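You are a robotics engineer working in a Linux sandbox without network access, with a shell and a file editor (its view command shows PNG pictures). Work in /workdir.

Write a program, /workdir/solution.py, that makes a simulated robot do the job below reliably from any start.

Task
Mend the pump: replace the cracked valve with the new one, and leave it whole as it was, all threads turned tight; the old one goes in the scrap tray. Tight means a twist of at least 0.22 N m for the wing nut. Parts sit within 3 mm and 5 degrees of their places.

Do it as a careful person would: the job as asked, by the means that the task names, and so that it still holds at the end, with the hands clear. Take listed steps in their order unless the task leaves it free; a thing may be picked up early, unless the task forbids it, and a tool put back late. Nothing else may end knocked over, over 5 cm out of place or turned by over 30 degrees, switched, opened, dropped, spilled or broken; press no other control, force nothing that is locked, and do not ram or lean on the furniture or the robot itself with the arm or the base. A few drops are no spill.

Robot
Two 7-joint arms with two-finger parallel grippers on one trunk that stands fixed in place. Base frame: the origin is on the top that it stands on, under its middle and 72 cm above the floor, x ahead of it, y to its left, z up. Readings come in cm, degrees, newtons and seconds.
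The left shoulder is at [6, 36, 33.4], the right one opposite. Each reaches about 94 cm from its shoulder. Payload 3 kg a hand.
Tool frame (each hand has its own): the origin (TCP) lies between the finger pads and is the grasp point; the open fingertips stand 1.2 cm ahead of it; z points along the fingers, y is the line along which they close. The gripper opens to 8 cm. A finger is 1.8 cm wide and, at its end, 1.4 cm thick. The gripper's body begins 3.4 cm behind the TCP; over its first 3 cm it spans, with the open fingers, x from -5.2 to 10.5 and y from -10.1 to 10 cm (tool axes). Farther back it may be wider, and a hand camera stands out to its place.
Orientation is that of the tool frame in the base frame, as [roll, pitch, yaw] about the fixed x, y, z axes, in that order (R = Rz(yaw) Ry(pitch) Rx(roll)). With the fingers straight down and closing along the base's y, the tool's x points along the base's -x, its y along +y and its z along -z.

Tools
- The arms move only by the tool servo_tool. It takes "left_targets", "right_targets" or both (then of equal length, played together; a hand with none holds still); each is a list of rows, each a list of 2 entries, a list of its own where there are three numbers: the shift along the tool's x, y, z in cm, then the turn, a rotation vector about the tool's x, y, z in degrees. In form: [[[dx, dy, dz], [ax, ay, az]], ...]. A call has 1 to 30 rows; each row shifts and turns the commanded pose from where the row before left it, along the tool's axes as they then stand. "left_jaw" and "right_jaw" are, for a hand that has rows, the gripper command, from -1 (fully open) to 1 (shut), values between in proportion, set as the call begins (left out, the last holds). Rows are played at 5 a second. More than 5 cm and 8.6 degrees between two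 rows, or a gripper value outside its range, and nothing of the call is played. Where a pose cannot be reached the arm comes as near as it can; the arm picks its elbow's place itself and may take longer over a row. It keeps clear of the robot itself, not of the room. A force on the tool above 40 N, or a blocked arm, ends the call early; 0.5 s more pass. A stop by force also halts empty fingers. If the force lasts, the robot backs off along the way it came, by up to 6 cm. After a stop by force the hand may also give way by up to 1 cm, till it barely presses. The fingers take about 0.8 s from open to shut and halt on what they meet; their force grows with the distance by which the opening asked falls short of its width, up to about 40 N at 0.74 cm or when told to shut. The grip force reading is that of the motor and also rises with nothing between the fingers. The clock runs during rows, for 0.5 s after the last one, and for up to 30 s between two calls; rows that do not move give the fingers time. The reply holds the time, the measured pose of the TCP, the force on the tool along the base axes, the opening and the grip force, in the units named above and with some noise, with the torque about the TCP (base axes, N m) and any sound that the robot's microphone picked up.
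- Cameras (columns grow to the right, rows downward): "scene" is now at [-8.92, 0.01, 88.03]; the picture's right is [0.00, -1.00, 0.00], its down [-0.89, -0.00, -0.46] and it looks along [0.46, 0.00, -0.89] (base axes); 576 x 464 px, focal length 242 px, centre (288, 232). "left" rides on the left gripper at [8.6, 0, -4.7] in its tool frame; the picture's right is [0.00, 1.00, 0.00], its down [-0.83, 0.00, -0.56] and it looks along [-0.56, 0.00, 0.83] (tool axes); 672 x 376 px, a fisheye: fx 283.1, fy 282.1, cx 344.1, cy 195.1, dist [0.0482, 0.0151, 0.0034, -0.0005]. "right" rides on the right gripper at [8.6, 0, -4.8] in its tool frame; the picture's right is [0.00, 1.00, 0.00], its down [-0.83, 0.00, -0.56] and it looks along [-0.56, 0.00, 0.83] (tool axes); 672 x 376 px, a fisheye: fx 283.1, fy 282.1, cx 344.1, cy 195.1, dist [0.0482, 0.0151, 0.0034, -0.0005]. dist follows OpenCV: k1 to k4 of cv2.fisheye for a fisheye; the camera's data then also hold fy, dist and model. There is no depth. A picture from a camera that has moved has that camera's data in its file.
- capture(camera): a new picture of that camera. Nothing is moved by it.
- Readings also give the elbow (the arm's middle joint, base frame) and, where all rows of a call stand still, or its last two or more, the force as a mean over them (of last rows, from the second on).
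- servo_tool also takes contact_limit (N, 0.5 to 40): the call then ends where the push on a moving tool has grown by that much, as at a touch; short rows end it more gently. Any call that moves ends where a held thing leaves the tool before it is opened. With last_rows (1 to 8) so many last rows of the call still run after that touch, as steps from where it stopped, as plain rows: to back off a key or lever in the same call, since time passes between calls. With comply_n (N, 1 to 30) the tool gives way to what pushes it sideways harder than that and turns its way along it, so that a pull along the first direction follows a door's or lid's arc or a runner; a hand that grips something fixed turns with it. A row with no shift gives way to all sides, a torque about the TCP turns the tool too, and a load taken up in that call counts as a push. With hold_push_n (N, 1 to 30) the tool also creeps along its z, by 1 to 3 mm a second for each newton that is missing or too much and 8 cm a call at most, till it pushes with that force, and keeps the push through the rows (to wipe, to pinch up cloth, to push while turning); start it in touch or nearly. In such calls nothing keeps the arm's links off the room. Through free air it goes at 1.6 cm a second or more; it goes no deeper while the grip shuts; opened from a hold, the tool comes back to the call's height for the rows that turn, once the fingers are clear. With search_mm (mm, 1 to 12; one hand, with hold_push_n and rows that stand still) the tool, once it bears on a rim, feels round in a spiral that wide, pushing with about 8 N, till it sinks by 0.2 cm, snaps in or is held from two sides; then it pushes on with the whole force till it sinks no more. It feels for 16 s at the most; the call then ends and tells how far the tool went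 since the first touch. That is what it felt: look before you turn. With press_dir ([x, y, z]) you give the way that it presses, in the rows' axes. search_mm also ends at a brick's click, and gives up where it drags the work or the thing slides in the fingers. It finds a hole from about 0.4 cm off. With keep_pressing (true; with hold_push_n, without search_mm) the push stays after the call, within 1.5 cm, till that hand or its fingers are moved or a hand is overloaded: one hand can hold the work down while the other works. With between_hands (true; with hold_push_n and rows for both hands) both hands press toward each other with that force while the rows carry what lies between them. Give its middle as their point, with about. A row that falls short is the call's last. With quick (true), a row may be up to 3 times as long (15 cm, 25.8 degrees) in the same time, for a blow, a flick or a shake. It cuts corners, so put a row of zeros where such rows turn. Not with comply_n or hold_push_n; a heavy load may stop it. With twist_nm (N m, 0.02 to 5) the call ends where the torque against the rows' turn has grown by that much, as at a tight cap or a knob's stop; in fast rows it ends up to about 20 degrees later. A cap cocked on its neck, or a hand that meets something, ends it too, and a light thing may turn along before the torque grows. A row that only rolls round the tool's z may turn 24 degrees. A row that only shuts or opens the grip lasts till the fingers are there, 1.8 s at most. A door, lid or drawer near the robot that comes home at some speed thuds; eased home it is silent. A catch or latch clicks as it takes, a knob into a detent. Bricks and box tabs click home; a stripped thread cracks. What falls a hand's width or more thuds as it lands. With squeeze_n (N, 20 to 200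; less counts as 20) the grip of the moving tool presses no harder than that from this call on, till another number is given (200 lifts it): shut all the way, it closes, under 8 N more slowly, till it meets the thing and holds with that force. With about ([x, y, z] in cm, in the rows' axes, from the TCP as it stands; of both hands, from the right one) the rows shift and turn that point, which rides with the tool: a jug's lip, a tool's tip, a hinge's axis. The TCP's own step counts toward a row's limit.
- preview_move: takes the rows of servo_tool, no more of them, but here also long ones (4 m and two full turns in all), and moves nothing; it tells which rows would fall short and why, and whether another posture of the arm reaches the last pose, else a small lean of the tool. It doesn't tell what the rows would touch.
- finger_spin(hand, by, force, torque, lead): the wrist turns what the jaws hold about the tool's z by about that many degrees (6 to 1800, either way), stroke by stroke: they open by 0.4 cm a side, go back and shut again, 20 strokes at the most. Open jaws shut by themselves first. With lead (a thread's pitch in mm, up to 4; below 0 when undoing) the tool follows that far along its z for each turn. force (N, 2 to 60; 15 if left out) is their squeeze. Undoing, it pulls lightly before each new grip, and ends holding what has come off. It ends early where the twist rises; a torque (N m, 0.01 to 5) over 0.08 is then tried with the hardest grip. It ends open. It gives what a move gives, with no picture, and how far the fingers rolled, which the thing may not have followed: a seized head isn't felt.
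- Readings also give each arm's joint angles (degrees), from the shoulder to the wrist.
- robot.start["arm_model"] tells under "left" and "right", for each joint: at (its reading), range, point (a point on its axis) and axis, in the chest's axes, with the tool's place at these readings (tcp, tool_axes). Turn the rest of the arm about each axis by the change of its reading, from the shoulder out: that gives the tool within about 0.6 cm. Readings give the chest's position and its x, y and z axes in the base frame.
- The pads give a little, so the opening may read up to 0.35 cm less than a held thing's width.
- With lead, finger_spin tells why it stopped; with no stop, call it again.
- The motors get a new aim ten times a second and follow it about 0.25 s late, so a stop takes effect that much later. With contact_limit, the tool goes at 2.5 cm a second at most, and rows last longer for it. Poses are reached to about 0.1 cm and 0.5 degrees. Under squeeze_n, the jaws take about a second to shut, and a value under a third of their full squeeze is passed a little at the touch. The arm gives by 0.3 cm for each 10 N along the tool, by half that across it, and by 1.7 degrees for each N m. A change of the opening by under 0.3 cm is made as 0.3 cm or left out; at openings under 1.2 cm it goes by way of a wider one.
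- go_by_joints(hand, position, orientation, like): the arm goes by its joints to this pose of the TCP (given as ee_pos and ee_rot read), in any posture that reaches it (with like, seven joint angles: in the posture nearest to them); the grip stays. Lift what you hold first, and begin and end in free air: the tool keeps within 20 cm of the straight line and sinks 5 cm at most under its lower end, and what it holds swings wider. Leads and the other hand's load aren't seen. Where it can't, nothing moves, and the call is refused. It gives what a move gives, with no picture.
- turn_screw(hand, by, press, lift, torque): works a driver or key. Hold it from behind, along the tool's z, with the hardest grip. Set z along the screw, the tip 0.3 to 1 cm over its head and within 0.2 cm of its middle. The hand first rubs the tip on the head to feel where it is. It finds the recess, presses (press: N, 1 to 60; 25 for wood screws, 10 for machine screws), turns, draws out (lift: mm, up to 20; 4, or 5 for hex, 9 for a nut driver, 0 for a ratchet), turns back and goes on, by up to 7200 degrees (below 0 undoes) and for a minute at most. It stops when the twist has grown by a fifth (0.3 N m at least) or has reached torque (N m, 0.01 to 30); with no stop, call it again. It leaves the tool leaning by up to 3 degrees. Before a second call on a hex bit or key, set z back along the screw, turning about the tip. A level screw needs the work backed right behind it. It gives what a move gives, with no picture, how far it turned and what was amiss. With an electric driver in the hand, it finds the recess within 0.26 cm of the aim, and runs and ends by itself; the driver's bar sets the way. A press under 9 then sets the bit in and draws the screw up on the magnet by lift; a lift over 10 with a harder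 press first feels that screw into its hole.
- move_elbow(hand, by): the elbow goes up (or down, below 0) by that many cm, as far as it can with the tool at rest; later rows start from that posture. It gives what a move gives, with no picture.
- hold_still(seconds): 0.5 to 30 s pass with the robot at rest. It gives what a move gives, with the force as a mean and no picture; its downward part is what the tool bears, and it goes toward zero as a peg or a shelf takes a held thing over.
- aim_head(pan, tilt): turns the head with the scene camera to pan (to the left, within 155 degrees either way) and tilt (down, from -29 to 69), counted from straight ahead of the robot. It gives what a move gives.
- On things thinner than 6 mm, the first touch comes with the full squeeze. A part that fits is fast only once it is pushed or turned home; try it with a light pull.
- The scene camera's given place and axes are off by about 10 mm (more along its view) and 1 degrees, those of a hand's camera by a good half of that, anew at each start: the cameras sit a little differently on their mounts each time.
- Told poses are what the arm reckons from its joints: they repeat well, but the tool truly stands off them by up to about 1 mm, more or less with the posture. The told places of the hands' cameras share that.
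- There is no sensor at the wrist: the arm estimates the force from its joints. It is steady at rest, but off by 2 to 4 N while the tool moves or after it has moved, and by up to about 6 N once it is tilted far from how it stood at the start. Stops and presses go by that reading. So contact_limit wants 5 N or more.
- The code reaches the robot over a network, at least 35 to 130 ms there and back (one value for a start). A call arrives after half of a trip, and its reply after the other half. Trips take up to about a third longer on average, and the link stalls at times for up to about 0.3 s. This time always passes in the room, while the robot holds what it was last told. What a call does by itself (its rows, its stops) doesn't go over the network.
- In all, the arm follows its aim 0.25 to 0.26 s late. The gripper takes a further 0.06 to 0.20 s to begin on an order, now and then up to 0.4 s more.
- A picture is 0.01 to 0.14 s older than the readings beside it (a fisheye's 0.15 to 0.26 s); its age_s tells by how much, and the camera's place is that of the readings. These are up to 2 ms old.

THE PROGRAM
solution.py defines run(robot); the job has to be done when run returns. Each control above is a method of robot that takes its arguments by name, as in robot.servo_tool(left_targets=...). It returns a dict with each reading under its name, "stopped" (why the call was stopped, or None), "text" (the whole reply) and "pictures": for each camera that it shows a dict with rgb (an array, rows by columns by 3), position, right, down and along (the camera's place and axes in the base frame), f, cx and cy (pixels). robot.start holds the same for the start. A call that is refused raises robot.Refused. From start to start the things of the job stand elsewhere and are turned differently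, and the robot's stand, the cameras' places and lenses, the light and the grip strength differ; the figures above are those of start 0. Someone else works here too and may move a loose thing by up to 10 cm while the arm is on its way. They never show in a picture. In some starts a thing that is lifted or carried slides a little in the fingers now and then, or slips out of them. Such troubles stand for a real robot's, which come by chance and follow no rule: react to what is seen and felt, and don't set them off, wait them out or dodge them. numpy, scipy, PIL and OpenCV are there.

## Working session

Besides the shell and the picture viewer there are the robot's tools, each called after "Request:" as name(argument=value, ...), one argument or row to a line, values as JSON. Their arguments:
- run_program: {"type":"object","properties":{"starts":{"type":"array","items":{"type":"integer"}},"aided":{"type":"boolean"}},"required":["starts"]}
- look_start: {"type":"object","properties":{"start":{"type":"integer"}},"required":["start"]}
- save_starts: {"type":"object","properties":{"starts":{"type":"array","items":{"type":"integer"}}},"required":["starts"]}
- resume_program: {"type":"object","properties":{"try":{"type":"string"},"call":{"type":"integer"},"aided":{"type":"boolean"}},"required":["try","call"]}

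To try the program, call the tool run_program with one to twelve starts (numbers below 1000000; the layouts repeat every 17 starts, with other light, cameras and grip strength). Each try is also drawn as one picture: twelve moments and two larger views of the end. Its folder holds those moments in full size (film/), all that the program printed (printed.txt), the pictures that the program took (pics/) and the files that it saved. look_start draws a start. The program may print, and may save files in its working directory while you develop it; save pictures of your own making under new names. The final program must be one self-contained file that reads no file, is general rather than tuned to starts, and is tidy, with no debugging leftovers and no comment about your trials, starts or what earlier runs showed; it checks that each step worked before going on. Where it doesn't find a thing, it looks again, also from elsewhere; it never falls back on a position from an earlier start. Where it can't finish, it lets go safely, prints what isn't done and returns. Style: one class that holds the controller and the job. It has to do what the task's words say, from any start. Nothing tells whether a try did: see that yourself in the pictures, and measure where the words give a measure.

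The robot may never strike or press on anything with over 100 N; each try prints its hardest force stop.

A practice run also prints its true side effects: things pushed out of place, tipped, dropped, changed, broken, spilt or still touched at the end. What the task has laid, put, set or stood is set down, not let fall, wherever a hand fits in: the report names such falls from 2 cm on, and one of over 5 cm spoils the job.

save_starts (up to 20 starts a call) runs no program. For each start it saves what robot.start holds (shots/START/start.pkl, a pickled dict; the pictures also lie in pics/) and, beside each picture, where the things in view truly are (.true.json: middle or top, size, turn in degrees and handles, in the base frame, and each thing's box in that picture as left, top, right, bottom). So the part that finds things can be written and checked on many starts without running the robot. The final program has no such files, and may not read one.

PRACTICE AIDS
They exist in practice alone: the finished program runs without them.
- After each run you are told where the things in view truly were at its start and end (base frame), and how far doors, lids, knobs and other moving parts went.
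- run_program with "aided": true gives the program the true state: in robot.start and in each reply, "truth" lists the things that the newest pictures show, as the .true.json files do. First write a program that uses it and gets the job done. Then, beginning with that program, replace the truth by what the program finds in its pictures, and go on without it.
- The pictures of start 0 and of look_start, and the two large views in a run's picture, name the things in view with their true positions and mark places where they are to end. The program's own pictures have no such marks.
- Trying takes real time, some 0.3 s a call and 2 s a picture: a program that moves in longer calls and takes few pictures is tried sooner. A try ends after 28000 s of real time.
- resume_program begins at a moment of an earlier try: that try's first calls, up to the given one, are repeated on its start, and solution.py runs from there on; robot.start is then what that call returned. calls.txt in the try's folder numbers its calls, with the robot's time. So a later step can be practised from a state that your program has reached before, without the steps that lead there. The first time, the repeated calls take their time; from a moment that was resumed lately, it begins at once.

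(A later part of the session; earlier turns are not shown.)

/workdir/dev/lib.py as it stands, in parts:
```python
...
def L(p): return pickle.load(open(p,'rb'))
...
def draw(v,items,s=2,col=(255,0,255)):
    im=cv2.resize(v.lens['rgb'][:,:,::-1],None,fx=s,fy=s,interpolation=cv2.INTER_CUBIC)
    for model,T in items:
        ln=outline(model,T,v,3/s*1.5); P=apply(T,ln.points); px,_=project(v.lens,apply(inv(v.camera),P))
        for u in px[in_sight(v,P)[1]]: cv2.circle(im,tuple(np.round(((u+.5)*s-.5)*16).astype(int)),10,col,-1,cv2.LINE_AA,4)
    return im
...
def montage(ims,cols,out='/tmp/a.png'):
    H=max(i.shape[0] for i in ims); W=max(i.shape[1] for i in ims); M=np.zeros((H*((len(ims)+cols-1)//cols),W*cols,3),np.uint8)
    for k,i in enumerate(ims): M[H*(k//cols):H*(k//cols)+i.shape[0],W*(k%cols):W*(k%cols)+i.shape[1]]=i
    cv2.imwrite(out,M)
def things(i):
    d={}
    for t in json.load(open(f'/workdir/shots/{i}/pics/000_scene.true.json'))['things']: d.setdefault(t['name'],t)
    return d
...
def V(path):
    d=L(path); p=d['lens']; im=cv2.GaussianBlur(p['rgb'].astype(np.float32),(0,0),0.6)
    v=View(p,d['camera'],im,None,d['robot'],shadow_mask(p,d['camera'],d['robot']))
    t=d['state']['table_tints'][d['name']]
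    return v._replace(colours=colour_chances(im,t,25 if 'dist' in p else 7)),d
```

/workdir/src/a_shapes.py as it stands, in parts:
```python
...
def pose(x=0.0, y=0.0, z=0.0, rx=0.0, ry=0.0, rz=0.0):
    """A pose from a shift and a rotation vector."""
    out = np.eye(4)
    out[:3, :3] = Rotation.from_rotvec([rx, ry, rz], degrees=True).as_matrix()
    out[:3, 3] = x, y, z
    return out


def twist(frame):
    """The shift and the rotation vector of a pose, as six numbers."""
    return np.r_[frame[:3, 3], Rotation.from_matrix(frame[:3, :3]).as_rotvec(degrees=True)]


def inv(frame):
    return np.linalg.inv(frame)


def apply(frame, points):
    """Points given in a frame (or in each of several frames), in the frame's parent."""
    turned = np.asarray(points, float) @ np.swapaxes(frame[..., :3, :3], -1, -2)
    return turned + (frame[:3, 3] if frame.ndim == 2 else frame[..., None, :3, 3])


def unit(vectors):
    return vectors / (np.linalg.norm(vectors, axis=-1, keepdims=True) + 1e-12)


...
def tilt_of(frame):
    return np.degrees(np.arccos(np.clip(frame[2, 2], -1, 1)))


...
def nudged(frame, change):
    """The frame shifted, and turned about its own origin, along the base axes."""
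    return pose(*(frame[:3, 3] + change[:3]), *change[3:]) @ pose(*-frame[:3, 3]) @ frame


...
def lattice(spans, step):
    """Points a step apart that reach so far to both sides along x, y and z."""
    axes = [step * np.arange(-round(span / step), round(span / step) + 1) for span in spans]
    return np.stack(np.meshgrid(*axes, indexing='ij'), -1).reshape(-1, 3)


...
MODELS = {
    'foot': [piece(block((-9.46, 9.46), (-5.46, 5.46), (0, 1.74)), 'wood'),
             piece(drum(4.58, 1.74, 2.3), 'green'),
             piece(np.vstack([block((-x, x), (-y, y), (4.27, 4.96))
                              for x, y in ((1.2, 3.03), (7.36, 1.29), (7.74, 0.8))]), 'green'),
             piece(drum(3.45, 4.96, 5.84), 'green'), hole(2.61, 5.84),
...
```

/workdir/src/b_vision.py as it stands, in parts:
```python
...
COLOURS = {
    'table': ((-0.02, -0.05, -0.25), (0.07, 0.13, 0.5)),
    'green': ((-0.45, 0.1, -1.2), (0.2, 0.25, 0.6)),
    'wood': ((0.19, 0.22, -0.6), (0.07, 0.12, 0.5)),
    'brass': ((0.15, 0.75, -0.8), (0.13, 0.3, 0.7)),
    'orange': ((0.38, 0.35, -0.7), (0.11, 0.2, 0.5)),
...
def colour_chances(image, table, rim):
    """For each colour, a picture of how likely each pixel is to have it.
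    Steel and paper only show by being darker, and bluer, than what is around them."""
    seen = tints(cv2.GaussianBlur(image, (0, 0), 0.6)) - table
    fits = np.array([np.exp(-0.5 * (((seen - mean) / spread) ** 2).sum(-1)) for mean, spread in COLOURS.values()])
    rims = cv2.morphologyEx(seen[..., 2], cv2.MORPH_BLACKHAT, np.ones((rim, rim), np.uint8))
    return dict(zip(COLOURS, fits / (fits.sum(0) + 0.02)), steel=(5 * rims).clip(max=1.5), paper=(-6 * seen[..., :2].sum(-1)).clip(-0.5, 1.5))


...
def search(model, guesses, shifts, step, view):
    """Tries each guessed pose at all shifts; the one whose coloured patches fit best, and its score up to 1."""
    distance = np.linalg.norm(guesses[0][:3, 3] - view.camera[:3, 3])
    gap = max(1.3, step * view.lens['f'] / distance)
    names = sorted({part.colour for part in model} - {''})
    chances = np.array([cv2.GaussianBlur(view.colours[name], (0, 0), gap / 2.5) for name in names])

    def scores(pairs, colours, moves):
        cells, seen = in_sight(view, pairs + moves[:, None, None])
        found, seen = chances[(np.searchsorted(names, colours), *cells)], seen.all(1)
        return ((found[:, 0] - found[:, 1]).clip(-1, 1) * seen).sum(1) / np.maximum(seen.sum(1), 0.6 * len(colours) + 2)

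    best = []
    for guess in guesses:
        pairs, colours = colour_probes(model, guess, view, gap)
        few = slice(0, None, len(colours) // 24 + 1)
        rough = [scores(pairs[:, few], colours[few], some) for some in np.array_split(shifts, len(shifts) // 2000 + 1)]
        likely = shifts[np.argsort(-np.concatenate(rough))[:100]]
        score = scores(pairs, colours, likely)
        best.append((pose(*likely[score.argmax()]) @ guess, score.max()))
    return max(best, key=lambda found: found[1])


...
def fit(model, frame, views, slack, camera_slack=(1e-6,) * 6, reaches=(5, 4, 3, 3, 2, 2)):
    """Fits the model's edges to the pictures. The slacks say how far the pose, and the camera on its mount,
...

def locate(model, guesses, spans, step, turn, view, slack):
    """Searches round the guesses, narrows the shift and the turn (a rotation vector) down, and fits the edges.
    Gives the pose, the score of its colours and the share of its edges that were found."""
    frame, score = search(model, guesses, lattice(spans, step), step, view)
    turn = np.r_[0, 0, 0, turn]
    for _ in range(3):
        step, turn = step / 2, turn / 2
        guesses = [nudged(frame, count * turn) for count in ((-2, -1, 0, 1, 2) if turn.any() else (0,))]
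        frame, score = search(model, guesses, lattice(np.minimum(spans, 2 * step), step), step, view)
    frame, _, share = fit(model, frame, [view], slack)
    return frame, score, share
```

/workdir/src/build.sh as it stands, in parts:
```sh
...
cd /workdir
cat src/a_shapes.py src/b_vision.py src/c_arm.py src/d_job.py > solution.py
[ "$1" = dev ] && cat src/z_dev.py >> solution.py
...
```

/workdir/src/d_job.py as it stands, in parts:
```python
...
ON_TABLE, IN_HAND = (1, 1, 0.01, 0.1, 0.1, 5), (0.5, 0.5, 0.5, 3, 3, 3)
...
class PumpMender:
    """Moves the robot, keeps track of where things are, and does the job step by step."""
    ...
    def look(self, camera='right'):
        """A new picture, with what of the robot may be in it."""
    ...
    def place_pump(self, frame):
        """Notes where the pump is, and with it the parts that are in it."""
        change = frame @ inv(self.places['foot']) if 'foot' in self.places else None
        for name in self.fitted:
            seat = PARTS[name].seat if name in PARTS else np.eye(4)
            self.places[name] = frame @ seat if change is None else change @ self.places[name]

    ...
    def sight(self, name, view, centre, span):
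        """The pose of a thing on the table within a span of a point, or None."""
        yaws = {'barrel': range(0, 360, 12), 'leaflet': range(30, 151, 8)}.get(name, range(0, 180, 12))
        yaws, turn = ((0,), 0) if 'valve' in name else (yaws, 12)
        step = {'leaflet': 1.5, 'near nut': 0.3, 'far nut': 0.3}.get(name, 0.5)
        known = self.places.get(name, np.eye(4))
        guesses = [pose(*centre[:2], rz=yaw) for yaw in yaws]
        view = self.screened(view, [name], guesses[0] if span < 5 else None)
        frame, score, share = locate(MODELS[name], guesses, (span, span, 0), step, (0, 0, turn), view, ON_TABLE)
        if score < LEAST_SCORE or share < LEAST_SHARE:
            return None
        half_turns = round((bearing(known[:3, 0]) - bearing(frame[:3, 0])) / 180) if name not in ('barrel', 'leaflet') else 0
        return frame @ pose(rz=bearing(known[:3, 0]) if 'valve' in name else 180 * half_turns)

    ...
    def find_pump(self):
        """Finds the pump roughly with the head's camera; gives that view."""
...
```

View /tmp/a.png

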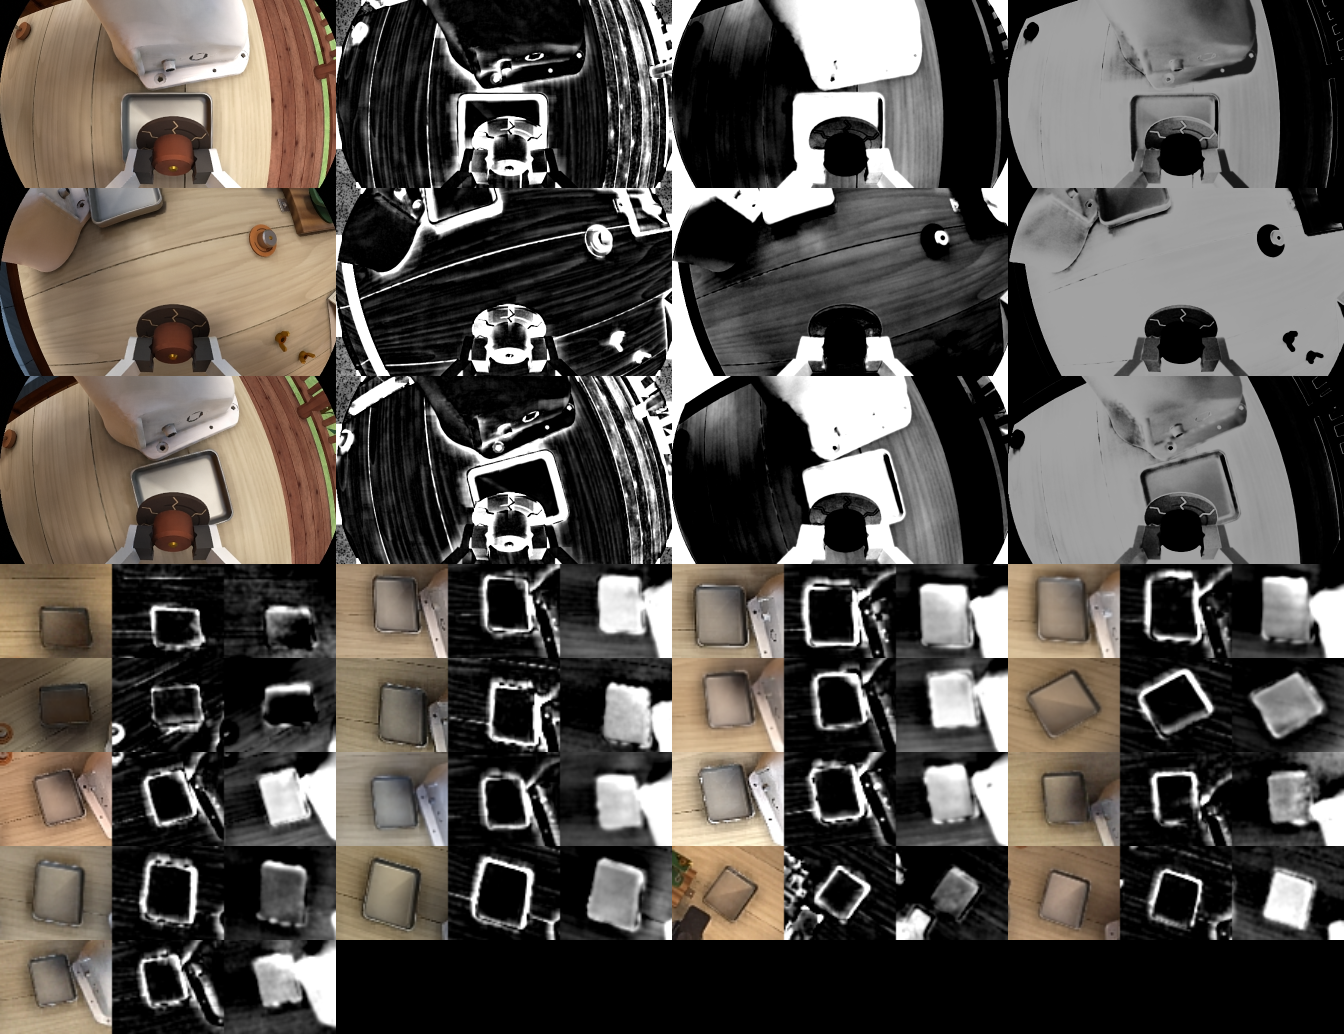

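```bash
cd /workdir; python - <<'EOF'
def rep(a,b,cnt=1):
    global s
    assert s.count(a)>=1,a
    s=s.replace(a,b,cnt)
p='src/b_vision.py'; s=open(p).read()
rep("""    return dict(zip(COLOURS, fits / (fits.sum(0) + 0.02)), steel=(5 * rims).clip(max=1.5), paper=(-6 * seen[..., :2].sum(-1)).clip(-0.5, 1.5))
""","""    grey = -6 * seen[..., :2].sum(-1)
    return dict(zip(COLOURS, fits / (fits.sum(0) + 0.02)), paper=grey.clip(-0.5, 1.5),
                steel=(2.5 * rims).clip(max=0.6) + 0.6 * grey.clip(-0.5, 2.5))
""")
rep("""    \"\"\"Tries each guessed pose at all shifts; the one whose coloured patches fit best, and its score up to 1.\"\"\"
""","""    \"\"\"Tries each guessed pose at all shifts; gives each at the shift where its coloured patches fit best,
    with a score up to 1, the best first.\"\"\"
""")
rep("    return max(best, key=lambda found: found[1])\n","    return sorted(best, key=lambda found: -found[1])\n")
a=s.index("def locate(")
s=s[:a]+'''def locate(model, guesses, spans, step, turn, view, slack, rivals=1):
    """Searches round the guesses; for so many of the best, narrows the shift and the turn (a rotation vector)
    down and fits the edges. Gives the winner's pose, the score of its colours and the share of its edges."""
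    def narrowed(frame):
        for part in (1 / 2, 1 / 4, 1 / 8):
            turned = [nudged(frame, np.r_[0, 0, 0, turn] * part * count)
                      for count in ((-2, -1, 0, 1, 2) if np.any(turn) else (0,))]
            frame, score = search(model, turned, lattice(np.minimum(spans, 2 * step * part), step * part),
                                  step * part, view)[0]
        frame, _, share = fit(model, frame, [view], slack)
        return frame, score, share

    best = search(model, guesses, lattice(spans, step), step, view)[:rivals]
    return max((narrowed(frame) for frame, _ in best), key=lambda found: found[1] + 2 * found[2])
'''
open(p,'w').write(s)
p='src/d_job.py'; s=open(p).read()
rep("(0, 0, turn), view, ON_TABLE)\n        if score < LEAST","(0, 0, turn), view, ON_TABLE, 6)\n        if score < LEAST")
open(p,'w').write(s)
EOF
cat > dev/off.py <<'EOF'
"""offline: the real class on saved pictures"""
exec(open('/workdir/dev/lib.py').read()); exec(open('/workdir/src/d_job.py').read())
LAST=[]
_locate=locate
def locate(*a):
    t=time.time(); r=_locate(*a); LAST.append((r,time.time()-t)); return r
def last():
    (T,sc,sh),t=LAST[-1]; return f'{twist(T)[[0,1,2,5]].round(2)} tilt {tilt_of(T):.1f} sc {sc:.2f} sh {sh:.2f} {t:.1f}s'
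class Still:
    def __init__(s,start): s.start=start
    def capture(s,camera): return {}
    def hold_still(s,**k): return {}
_m=None
def mender(st=None):
    global _m
    import copy
    if _m is None: _m=PumpMender(Still(L('/workdir/shots/0/start.pkl')))
    m=copy.copy(_m); m.mounts={'scene':np.eye(4),'right':np.eye(4)}; m.table_tints={}; m.places={}; m.fitted=list(_m.fitted)
    if st: m.state=dict(st)
    return m
def from_view(path):
    v,d=V(path); m=mender(); m.__dict__.update(d['state']); T=d['tool']
    m.state={'right_ee_pos':T[:3,3],'right_ee_rot':Rotation.from_matrix(T[:3,:3]).as_euler('xyz',degrees=True),'right_joint angles':d['q'],'left_joint angles':d['ql'],'right_grip_width':d['width'],'pictures':{d['name']:d['lens']}}
    return m,m.look(d['name']),d
def from_shot(i):
    m=mender(L(f'/workdir/shots/{i}/start.pkl')); d=things(i); view=m.find_pump(); rough=m.places['foot']; exact=pose(*d['pump plunger']['centre'][:2],rz=90); m.place_pump(exact)
    seen,true=(unit(apply(inv(view.camera)@f,(0,0,12))) for f in(rough,exact)); turn=pose(0,0,0,*np.degrees(np.cross(seen,true)))
    return m,view._replace(camera=view.camera@turn),d
EOF
cat > /tmp/t.py <<'EOF'
exec(open('/workdir/dev/off.py').read())
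for i in range(17):
    m,v,d=from_shot(i); m.sight('tray',v,(25,-8),40); a=last(); print(i,d['scrap']['top'],d['scrap']['yaw'],a,end=' | ')
    m.places['tray']=pose(*d['scrap']['top'][:2],rz=d['scrap']['yaw']); v=v._replace(robot=v.robot+[apply(m.places['tray'],MODELS['tray'][0].corners*1.1)]); m.sight('tray',v,(25,-8),40); print('rival',last())
for n in (194,199,206,212,219,200,207,213,220,48):
    m,v,d=from_view(f'runs/013_start1/view_{n}.pkl'); m.sight('tray',v,(4,-21) if d['name']=='right' else (25,-8),13 if d['name']=='right' else 40); print(n,d['name'],last())
EOF
python /tmp/t.py
```

```text
0 [21.5, -23.0, 0.4] -92.0 [ 21.56 -23.46  -0.    87.6 ] tilt 0.0 sc 0.43 sh 0.78 1.5s | rival [ -3.52 -34.19   0.   170.02] tilt 0.0 sc 0.44 sh 0.60 1.5s
1 [4.0, -21.0, 0.4] 0.0 [   4.23  -20.66   -0.   -179.91] tilt 0.0 sc 0.66 sh 0.91 1.5s | rival [-15.6    2.79   0.   -20.21] tilt 0.0 sc 0.37 sh 0.81 1.5s
2 [4.0, -21.0, 0.4] 0.0 [  4.26 -19.71  -0.     0.53] tilt 0.0 sc 0.51 sh 0.89 1.6s | rival [33.26 25.98 -0.   19.61] tilt 0.0 sc 0.34 sh 0.74 1.6s
3 [4.0, -21.0, 0.4] 0.0 [  4.03 -20.65  -0.    -0.17] tilt 0.0 sc 0.55 sh 0.83 1.5s | rival [54.34 26.62  0.    7.72] tilt 0.0 sc 0.49 sh 0.67 1.5s
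4 [20.4, -24.4, 0.4] -115.0 [ 19.84 -24.41  -0.    63.86] tilt 0.0 sc 0.44 sh 0.88 1.5s | rival [50.04 22.87 -0.   16.05] tilt 0.0 sc 0.40 sh 0.79 1.5s
5 [4.0, -21.0, 0.4] 0.0 [  3.91 -21.38  -0.    -0.58] tilt 0.0 sc 0.60 sh 0.91 1.6s | rival [  3.26 -35.04  -0.    28.8 ] tilt 0.0 sc 0.38 sh 0.63 1.6s
6 [4.0, -21.0, 0.4] 0.0 [   4.07  -20.41   -0.   -179.97] tilt 0.0 sc 0.62 sh 0.92 1.6s | rival [-15.37  -1.94   0.    18.17] tilt 0.0 sc 0.37 sh 0.75 1.6s
7 [18.8, -12.4, 0.4] -47.0 [ 18.73 -13.04   0.   131.96] tilt 0.0 sc 0.69 sh 0.97 1.5s | rival [  3.37 -33.42  -0.   105.98] tilt 0.0 sc 0.37 sh 0.50 1.4s
8 [4.0, -21.0, 0.4] 0.0 [   4.05  -21.5    -0.   -178.73] tilt 0.0 sc 0.57 sh 0.95 1.5s | rival [ -4.47 -37.92   0.    90.13] tilt 0.0 sc 0.37 sh 0.68 1.5s
9 [4.0, -21.0, 0.4] 0.0 [   4.26  -21.06   -0.   -179.41] tilt 0.0 sc 0.66 sh 0.93 1.6s | rival [  3.03 -35.27  -0.    11.21] tilt 0.0 sc 0.42 sh 0.51 1.6s
10 [4.0, -21.0, 0.4] 0.0 [   4.41  -20.7    -0.   -179.69] tilt 0.0 sc 0.52 sh 0.90 1.5s | rival [ -3.91 -36.61  -0.    91.56] tilt 0.0 sc 0.23 sh 0.53 1.5s
11 [9.0, -21.0, 0.4] 0.0 [  9.53 -21.05  -0.     0.11] tilt 0.0 sc 0.57 sh 0.86 1.5s | rival [ -2.39 -34.82  -0.   173.02] tilt 0.0 sc 0.47 sh 0.62 1.5s
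12 [9.0, -16.0, 0.4] 0.0 [  9.07 -15.78   0.   178.78] tilt 0.0 sc 0.51 sh 0.86 1.5s | rival [ -3.   -44.86  -0.    89.93] tilt 0.0 sc 0.44 sh 0.57 1.6s
13 [9.0, -16.0, 0.4] 0.0 [  8.89 -16.8    0.    -0.05] tilt 0.0 sc 0.61 sh 0.86 1.6s | rival [  2.5  -32.84   0.    15.29] tilt 0.0 sc 0.36 sh 0.67 1.6s
14 [17.1, -4.4, 0.4] -5.0 [ 17.8   -4.2   -0.   176.49] tilt 0.0 sc 0.56 sh 0.94 1.5s | rival [ -2.86 -38.07  -0.   157.86] tilt 0.0 sc 0.36 sh 0.51 1.5s
15 [9.0, -16.0, 0.4] 0.0 [  8.32 -15.87   0.     0.06] tilt 0.0 sc 0.68 sh 0.88 1.6s | rival [-16.    -0.9    0.   172.07] tilt 0.0 sc 0.44 sh 0.85 1.6s
16 [4.0, -21.0, 0.4] 0.0 [  4.22 -20.86   0.     0.69] tilt 0.0 sc 0.61 sh 0.91 1.6s | rival [22.81 26.21 -0.   18.22] tilt 0.0 sc 0.35 sh 0.72 1.6s
194 right [   3.77  -20.79   -0.   -179.99] tilt 0.0 sc 0.57 sh 0.74 0.4s
199 right [  4.09 -20.82  -0.   179.99] tilt 0.0 sc 0.46 sh 0.81 0.4s
206 right [ -0.32 -28.85   0.    40.4 ] tilt 0.0 sc 0.35 sh 0.55 0.4s
212 right [  3.95 -20.8   -0.    -0.12] tilt 0.0 sc 0.55 sh 0.95 0.4s
219 right [ -4.45 -15.7    0.     0.04] tilt 0.0 sc 0.44 sh 0.76 0.3s
200 scene [-14.81   2.55   0.   -20.1 ] tilt 0.0 sc 0.34 sh 0.80 1.6s
207 scene [  3.9  -20.52  -0.   179.77] tilt 0.0 sc 0.61 sh 0.93 1.6s
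213 scene [-14.85   2.56   0.   -20.13] tilt 0.0 sc 0.36 sh 0.75 1.6s
220 scene [  3.92 -20.54  -0.   179.58] tilt 0.0 sc 0.62 sh 0.95 1.6s
48 right [  6.61 -21.95   0.   148.76] tilt 0.0 sc 0.37 sh 0.54 0.3s
```

```bash
cd /workdir; cat > /tmp/t.py <<'EOF'
exec(open('/workdir/dev/off.py').read())
ims=[]
for n in (142,90,169,175,42,120):
    m,v,d=from_view(f'runs/013_start1/view_{n}.pkl'); nm,fit_,out=d['fits'][-1]; ims.append(draw(v,[(MODELS[nm],out[0])],1))
montage(ims,2)
EOF
python /tmp/t.py; grep '^#' runs/013_start1/log.txt | sed -n '/^#128 /,/^#147 /p' | cut -c1-250
```

```text
#128 188.9 move<settle<take 1  p[12.03, 21.48, 25.12] r[180.0, 0.1, -79.9] F[-1.9, 1.4, 1.1] w3.2 g0.0 q[102  11 -19 118   4  52 -19]  
#129 189.7 move<settle<take 1  p[12.03, 21.5, 25.12] r[-180.0, -0.4, -79.4] F[-2.1, 0.9, 1.1] w3.2 g0.1 q[102  11 -19 118   4  53 -20]  
#130 190.5 move<settle<take 1  p[11.89, 21.46, 25.07] r[-180.0, 0.1, -79.9] F[-3.0, 2.0, 2.0] w3.2 g0.1 q[102  11 -19 118   4  52 -19]  
#131 191.3 move<settle<take 1  p[12.0, 21.49, 25.1] r[-180.0, 0.1, -79.4] F[-2.9, 2.4, 1.6] w3.2 g0.0 q[102  11 -19 118   4  52 -20]  
#132 192.1 move<take<pull_out 1  p[12.02, 21.52, 24.19] r[-180.0, 0.1, -79.9] F[-2.1, 1.7, 2.5] w3.2 g0.1 q[102  12 -19 118   5  51 -19]  
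#133 193.9 move<take<pull_out 4 {'contact_limit': 12} p[12.01, 21.34, 21.1] r[180.0, -0.5, -79.9] F[-1.6, 0.1, 2.2] w3.2 g0.0 q[101  14 -18 120   6  47 -20]  
#134 195.2 take<pull_out<remove 1 {'right_jaw': 1} p[12.01, 21.44, 21.12] r[180.0, -0.5, -79.9] F[-1.5, 0.6, 1.8] w1.61 g31.1 q[101  14 -18 120   6  47 -20]  
#135 196.4 pull_out<remove<go 3 {'contact_limit': 8} p[12.02, 21.46, 22.21] r[180.0, -0.4, -79.9] F[-1.6, 1.6, -0.7] w1.61 g30.6 q[101  13 -18 119   5  49 -20]  
#136 197.4 move<pull_out<remove 2  p[12.01, 21.44, 25.07] r[180.0, -0.5, -79.9] F[-2.1, 2.1, 0.7] w1.54 g30.6 q[101  11 -18 118   4  53 -19]  
#138 201.3 reach<reach<set_down 15  p[41.06, 4.07, 5.4] r[180.0, -0.4, -79.9] F[-0.2, 1.0, 1.0] w1.54 g31.3 q[ 74  29 -23 129  25  26 -68]  
#139 202.5 reach<reach<set_down move_elbow {'hand': 'right', 'by': 20} p[41.05, 4.04, 5.38] r[180.0, -0.4, -79.9] F[-0.7, 1.2, 1.0] w1.54 g30.6 q[ 64  28 -14 129  14  25 -61]  right hand out of reach, approached as far as the arm can: row 1
#143 205.1 move<set_down<put_aside 2  p[40.94, 4.4, 2.51] r[179.4, -9.8, -80.4] F[-1.7, 2.1, 3.7] w1.54 g30.8 q[ 70  34 -19 123   8  32 -52]  
#144 206.8 set_down<put_aside<remove 4 {'contact_limit': 6} p[41.0, 4.42, 1.95] r[179.4, -9.6, -81.0] F[-0.7, 2.1, 3.3] w1.54 g31.1 q[ 70  35 -18 123   8  31 -52] STOP stopped in row 4 (right hand): the force on the tool changed by as much as was ask
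#145 207.8 set_jaws<let_go<set_down 1 {'right_jaw': 0.2} p[40.99, 4.42, 1.95] r[179.4, -9.6, -80.9] F[-0.8, 2.1, 3.1] w3.24 g0.0 q[ 70  35 -18 123   8  31 -52]  
#146 209.1 move<rise<let_go 3  p[40.89, 4.37, 7.97] r[179.4, -9.6, -81.0] F[-3.5, 1.0, 1.7] w3.24 g0.0 q[ 72  26 -21 125   4  37 -50]  
#150 214.5 reach<reach<pull_out 15 {'right_jaw': -1.0} p[12.02, 14.87, 35.38] r[-179.8, 0.3, -48.1] F[0.9, 0.8, 1.3] w7.98 g0.0 q[ 93  -7  -9 124  -1  63 -48]  
#151 215.4 reach<reach<pull_out move_elbow {'hand': 'right', 'by': 20} p[12.07, 14.87, 35.39] r[-179.8, 0.3, -48.1] F[0.9, 0.9, 1.2] w7.98 g0.1 q[ 93  -7  -9 124  -1  63 -48]  right hand out of reach, approached as far as the arm can: row 1
#155 217.7 move<settle<take 1  p[11.95, 15.13, 35.47] r[179.9, -0.1, -48.1] F[0.2, 1.1, 1.2] w7.98 g0.0 q[ 93  -7  -9 123  -1  64 -48]  
#156 218.5 move<settle<take 1  p[11.96, 15.0, 35.28] r[179.8, -0.1, -48.1] F[0.2, 1.1, 0.8] w7.98 g0.0 q[ 93  -7  -9 123  -1  64 -48]  
#157 219.3 move<settle<take 1  p[12.04, 15.11, 35.45] r[179.9, -0.1, -48.1] F[0.2, 1.0, 0.3] w7.98 g0.0 q[ 92  -7  -9 123  -1  64 -48]  
#158 220.1 move<settle<take 1  p[12.01, 14.99, 35.4] r[-179.8, 0.3, -48.6] F[-1.1, 2.2, 1.0] w7.98 g0.0 q[ 92  -7  -9 123  -1  63 -47]  
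#159 222.4 move<take<pull_out 8  p[11.95, 15.09, 21.3] r[180.0, 0.1, -48.1] F[-3.6, 2.2, 0.3] w7.98 g0.1 q[ 90   4  -7 133   1  43 -49]  
#160 224.2 move<take<pull_out 4 {'contact_limit': 12} p[12.02, 15.02, 18.31] r[180.0, 0.0, -48.1] F[-0.7, 1.8, 0.2] w7.98 g0.2 q[ 90   7  -6 134   1  39 -50]  
#161 225.9 take<pull_out<remove 1 {'right_jaw': 1} p[12.02, 15.02, 18.33] r[180.0, 0.1, -48.1] F[-0.7, 1.8, 0.3] w6.14 g30.6 q[ 90   7  -6 134   1  39 -50]  
#162 227.9 pull_out<remove<go 7 {'contact_limit': 25} p[12.0, 14.99, 20.97] r[180.0, -0.2, -48.1] F[-0.3, 2.3, -6.5] w6.14 g30.8 q[ 90   4  -6 133   0  43 -49]  
#163 230.1 move<pull_out<remove 8  p[12.0, 15.0, 35.35] r[180.0, -0.2, -48.1] F[-1.3, 0.4, -4.8] w6.14 g30.9 q[ 88  -7  -4 123  -1  64 -48]  
#165 234.8 reach<reach<set_down 17  p[46.88, -20.05, 16.6] r[179.9, 0.1, -48.2] F[0.6, 0.8, -6.9] w6.14 g30.9 q[  61   -2  -40  149   -2   33 -109]  
#166 235.7 reach<reach<set_down move_elbow {'hand': 'right', 'by': 20} p[46.88, -20.02, 16.62] r[179.9, 0.1, -48.2] F[0.6, 0.9, -6.8] w6.14 g30.9 q[  61   -2  -40  149   -2   33 -109]  right hand out of reach, approached as far as the arm can: row 1
#170 238.5 move<set_down<put_aside 2  p[47.1, -20.13, 13.82] r[-179.9, 0.1, -47.7] F[0.2, -0.3, -6.5] w6.14 g31.2 q[  61    4  -39  149    5   28 -115]  
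#171 239.9 set_down<put_aside<remove 4 {'contact_limit': 6} p[47.04, -20.05, 12.99] r[179.7, 0.3, -47.1] F[-0.2, 0.1, -6.1] w6.14 g30.9 q[  68    6  -46  149   10   28 -119]  
#172 240.9 set_jaws<let_go<set_down 1 {'right_jaw': -1.0} p[47.05, -20.05, 13.0] r[179.8, 0.3, -47.1] F[-0.4, 1.0, -0.2] w8.0 g0.0 q[  68    6  -46  148   10   28 -119]  
#173 242.1 move<rise<let_go 3  p[47.05, -20.09, 18.99] r[179.8, 0.3, -47.2] F[-1.4, 1.5, 1.2] w8.0 g0.0 q[  67   -6  -47  148   -8   37 -106]  
#177 248.4 reach<reach<pull_out 18 {'right_jaw': 0.05} p[11.83, 15.03, 24.19] r[-179.9, 0.1, -48.1] F[-0.5, 2.0, 1.1] w3.77 g0.1 q[ 89   1  -5 132   0  47 -48]  
#181 250.7 move<settle<take 1  p[11.98, 15.12, 24.18] r[-179.9, 0.1, -48.1] F[-1.1, 2.6, 0.9] w3.77 g0.1 q[ 89   1  -5 132   0  47 -49]  
#182 251.5 move<settle<take 1  p[11.96, 15.04, 24.18] r[179.8, -0.3, -48.1] F[-0.2, 3.2, 0.9] w3.77 g0.0 q[ 89   1  -5 132   0  48 -49]  
#183 252.3 move<settle<take 1  p[11.99, 15.03, 24.32] r[-179.9, 0.1, -48.7] F[-0.8, 2.7, 0.5] w3.77 g0.0 q[ 89   1  -5 132   0  47 -48]  
#184 253.1 move<settle<take 1  p[12.0, 15.02, 24.05] r[-179.9, 0.1, -48.1] F[-0.7, 2.8, 1.0] w3.77 g0.0 q[ 89   1  -5 132   0  47 -49]  
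#185 255.1 move<take<pull_out 7  p[12.05, 15.0, 10.42] r[180.0, 0.0, -48.1] F[-0.8, 1.9, 0.8] w3.77 g0.0 q[ 92  17  -8 135   5  28 -52]  
#186 256.9 move<take<pull_out 4 {'contact_limit': 12} p[12.0, 15.08, 7.28] r[180.0, 0.0, -48.2] F[-0.4, 1.4, -0.4] w3.77 g0.1 q[ 91  22  -7 134   6  24 -53]  
#187 257.9 take<pull_out<remove 1 {'right_jaw': 1} p[12.0, 15.08, 7.28] r[180.0, 0.0, -48.2] F[-0.4, 1.5, -0.4] w2.51 g31.4 q[ 91  22  -7 134   6  24 -53]  
#188 259.1 pull_out<remove<go 3 {'contact_limit': 25} p[11.98, 15.04, 8.44] r[180.0, 0.0, -48.1] F[-0.2, 2.4, -2.3] w2.51 g31.6 q[ 91  20  -7 134   6  26 -53]  
#189 261.3 move<pull_out<remove 8  p[12.05, 15.2, 24.3] r[180.0, 0.0, -48.2] F[0.2, 1.2, 0.5] w2.51 g30.3 q[ 90   1  -7 131   0  48 -49]  
#191 267.6 reach<reach<scrap 25  p[3.16, -19.92, 11.75] r[-179.6, -40.2, -90.5] F[-0.9, 3.1, 2.3] w2.51 g30.8 q[ 90 -12   7 171   6  62   2]  
#196 270.9 reach<reach<scrap 4  p[6.01, -18.8, 11.7] r[179.6, -40.3, -104.8] F[-1.2, 0.6, 0.4] w2.51 g31.5 q[ 83 -11   1 170   7  61   3]  
#202 278.7 reach<reach<scrap 15  p[24.05, -18.56, 11.69] r[-179.9, -30.0, 165.1] F[-1.7, 2.0, -2.0] w2.51 g31.0 q[ 55 -12 -24 169  24  46  27]  
#203 279.6 reach<reach<scrap move_elbow {'hand': 'right', 'by': 20} p[24.04, -18.55, 11.7] r[-179.9, -30.0, 165.2] F[-1.7, 2.0, -2.1] w2.51 g31.3 q[ 55 -12 -24 169  24  46  27]  right hand out of reach, approached as far as the arm can: row 1
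#209 287.6 reach<reach<scrap 17  p[3.49, -19.73, 11.66] r[-179.8, -39.8, -90.4] F[-0.9, 2.2, 2.1] w2.51 g31.0 q[ 90 -12   6 171   6  61   1]  
#215 298.7 reach<reach<scrap 29  p[45.09, -47.93, 11.23] r[179.9, 15.0, 0.1] F[-1.6, 0.9, -0.8] w2.51 g30.9 q[  80  -55  -98  139  -63   73 -152]  
#216 300.6 reach<reach<scrap move_elbow {'hand': 'right', 'by': 20} p[45.11, -47.86, 11.18] r[179.9, 15.0, 0.0] F[-2.0, 1.6, -0.1] w2.51 g31.1 q[ 106  -14 -124  144  -23   45 -178]  right hand out of reach, approached as far as the arm can: row 1
#221 304.7 <module><_run_code<_run_module_as_main 1  p[45.1, -47.89, 11.23] r[179.9, 15.0, 0.0] F[-1.5, 1.7, -0.7] w2.51 g30.7 q[ 106  -14 -124  144  -23   45 -178]  
#222 307.1 <module><_run_code<_run_module_as_main 1  p[45.11, -47.88, 11.23] r[179.9, 15.0, 0.0] F[-1.5, 1.8, -0.8] w2.51 g31.3 q[ 106  -14 -124  144  -23   45 -178]  
#223 309.6 <module><_run_code<_run_module_as_main 1  p[45.11, -47.88, 11.23] r[179.9, 15.0, 0.0] F[-1.5, 1.7, -0.6] w2.51 g31.3 q[ 106  -14 -124  144  -23   45 -178]  
#224 311.9 <module><_run_code<_run_module_as_main 1  p[45.11, -47.88, 11.23] r[179.9, 15.0, 0.0] F[-1.4, 1.8, -0.7] w2.51 g31.2 q[ 106  -14 -124  144  -23   45 -178]  
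#225 314.3 <module><_run_code<_run_module_as_main 1  p[45.11, -47.88, 11.23] r[179.9, 15.0, 0.0] F[-1.6, 1.8, -0.7] w2.51 g30.6 q[ 106  -14 -124  144  -23   45 -178]  
```

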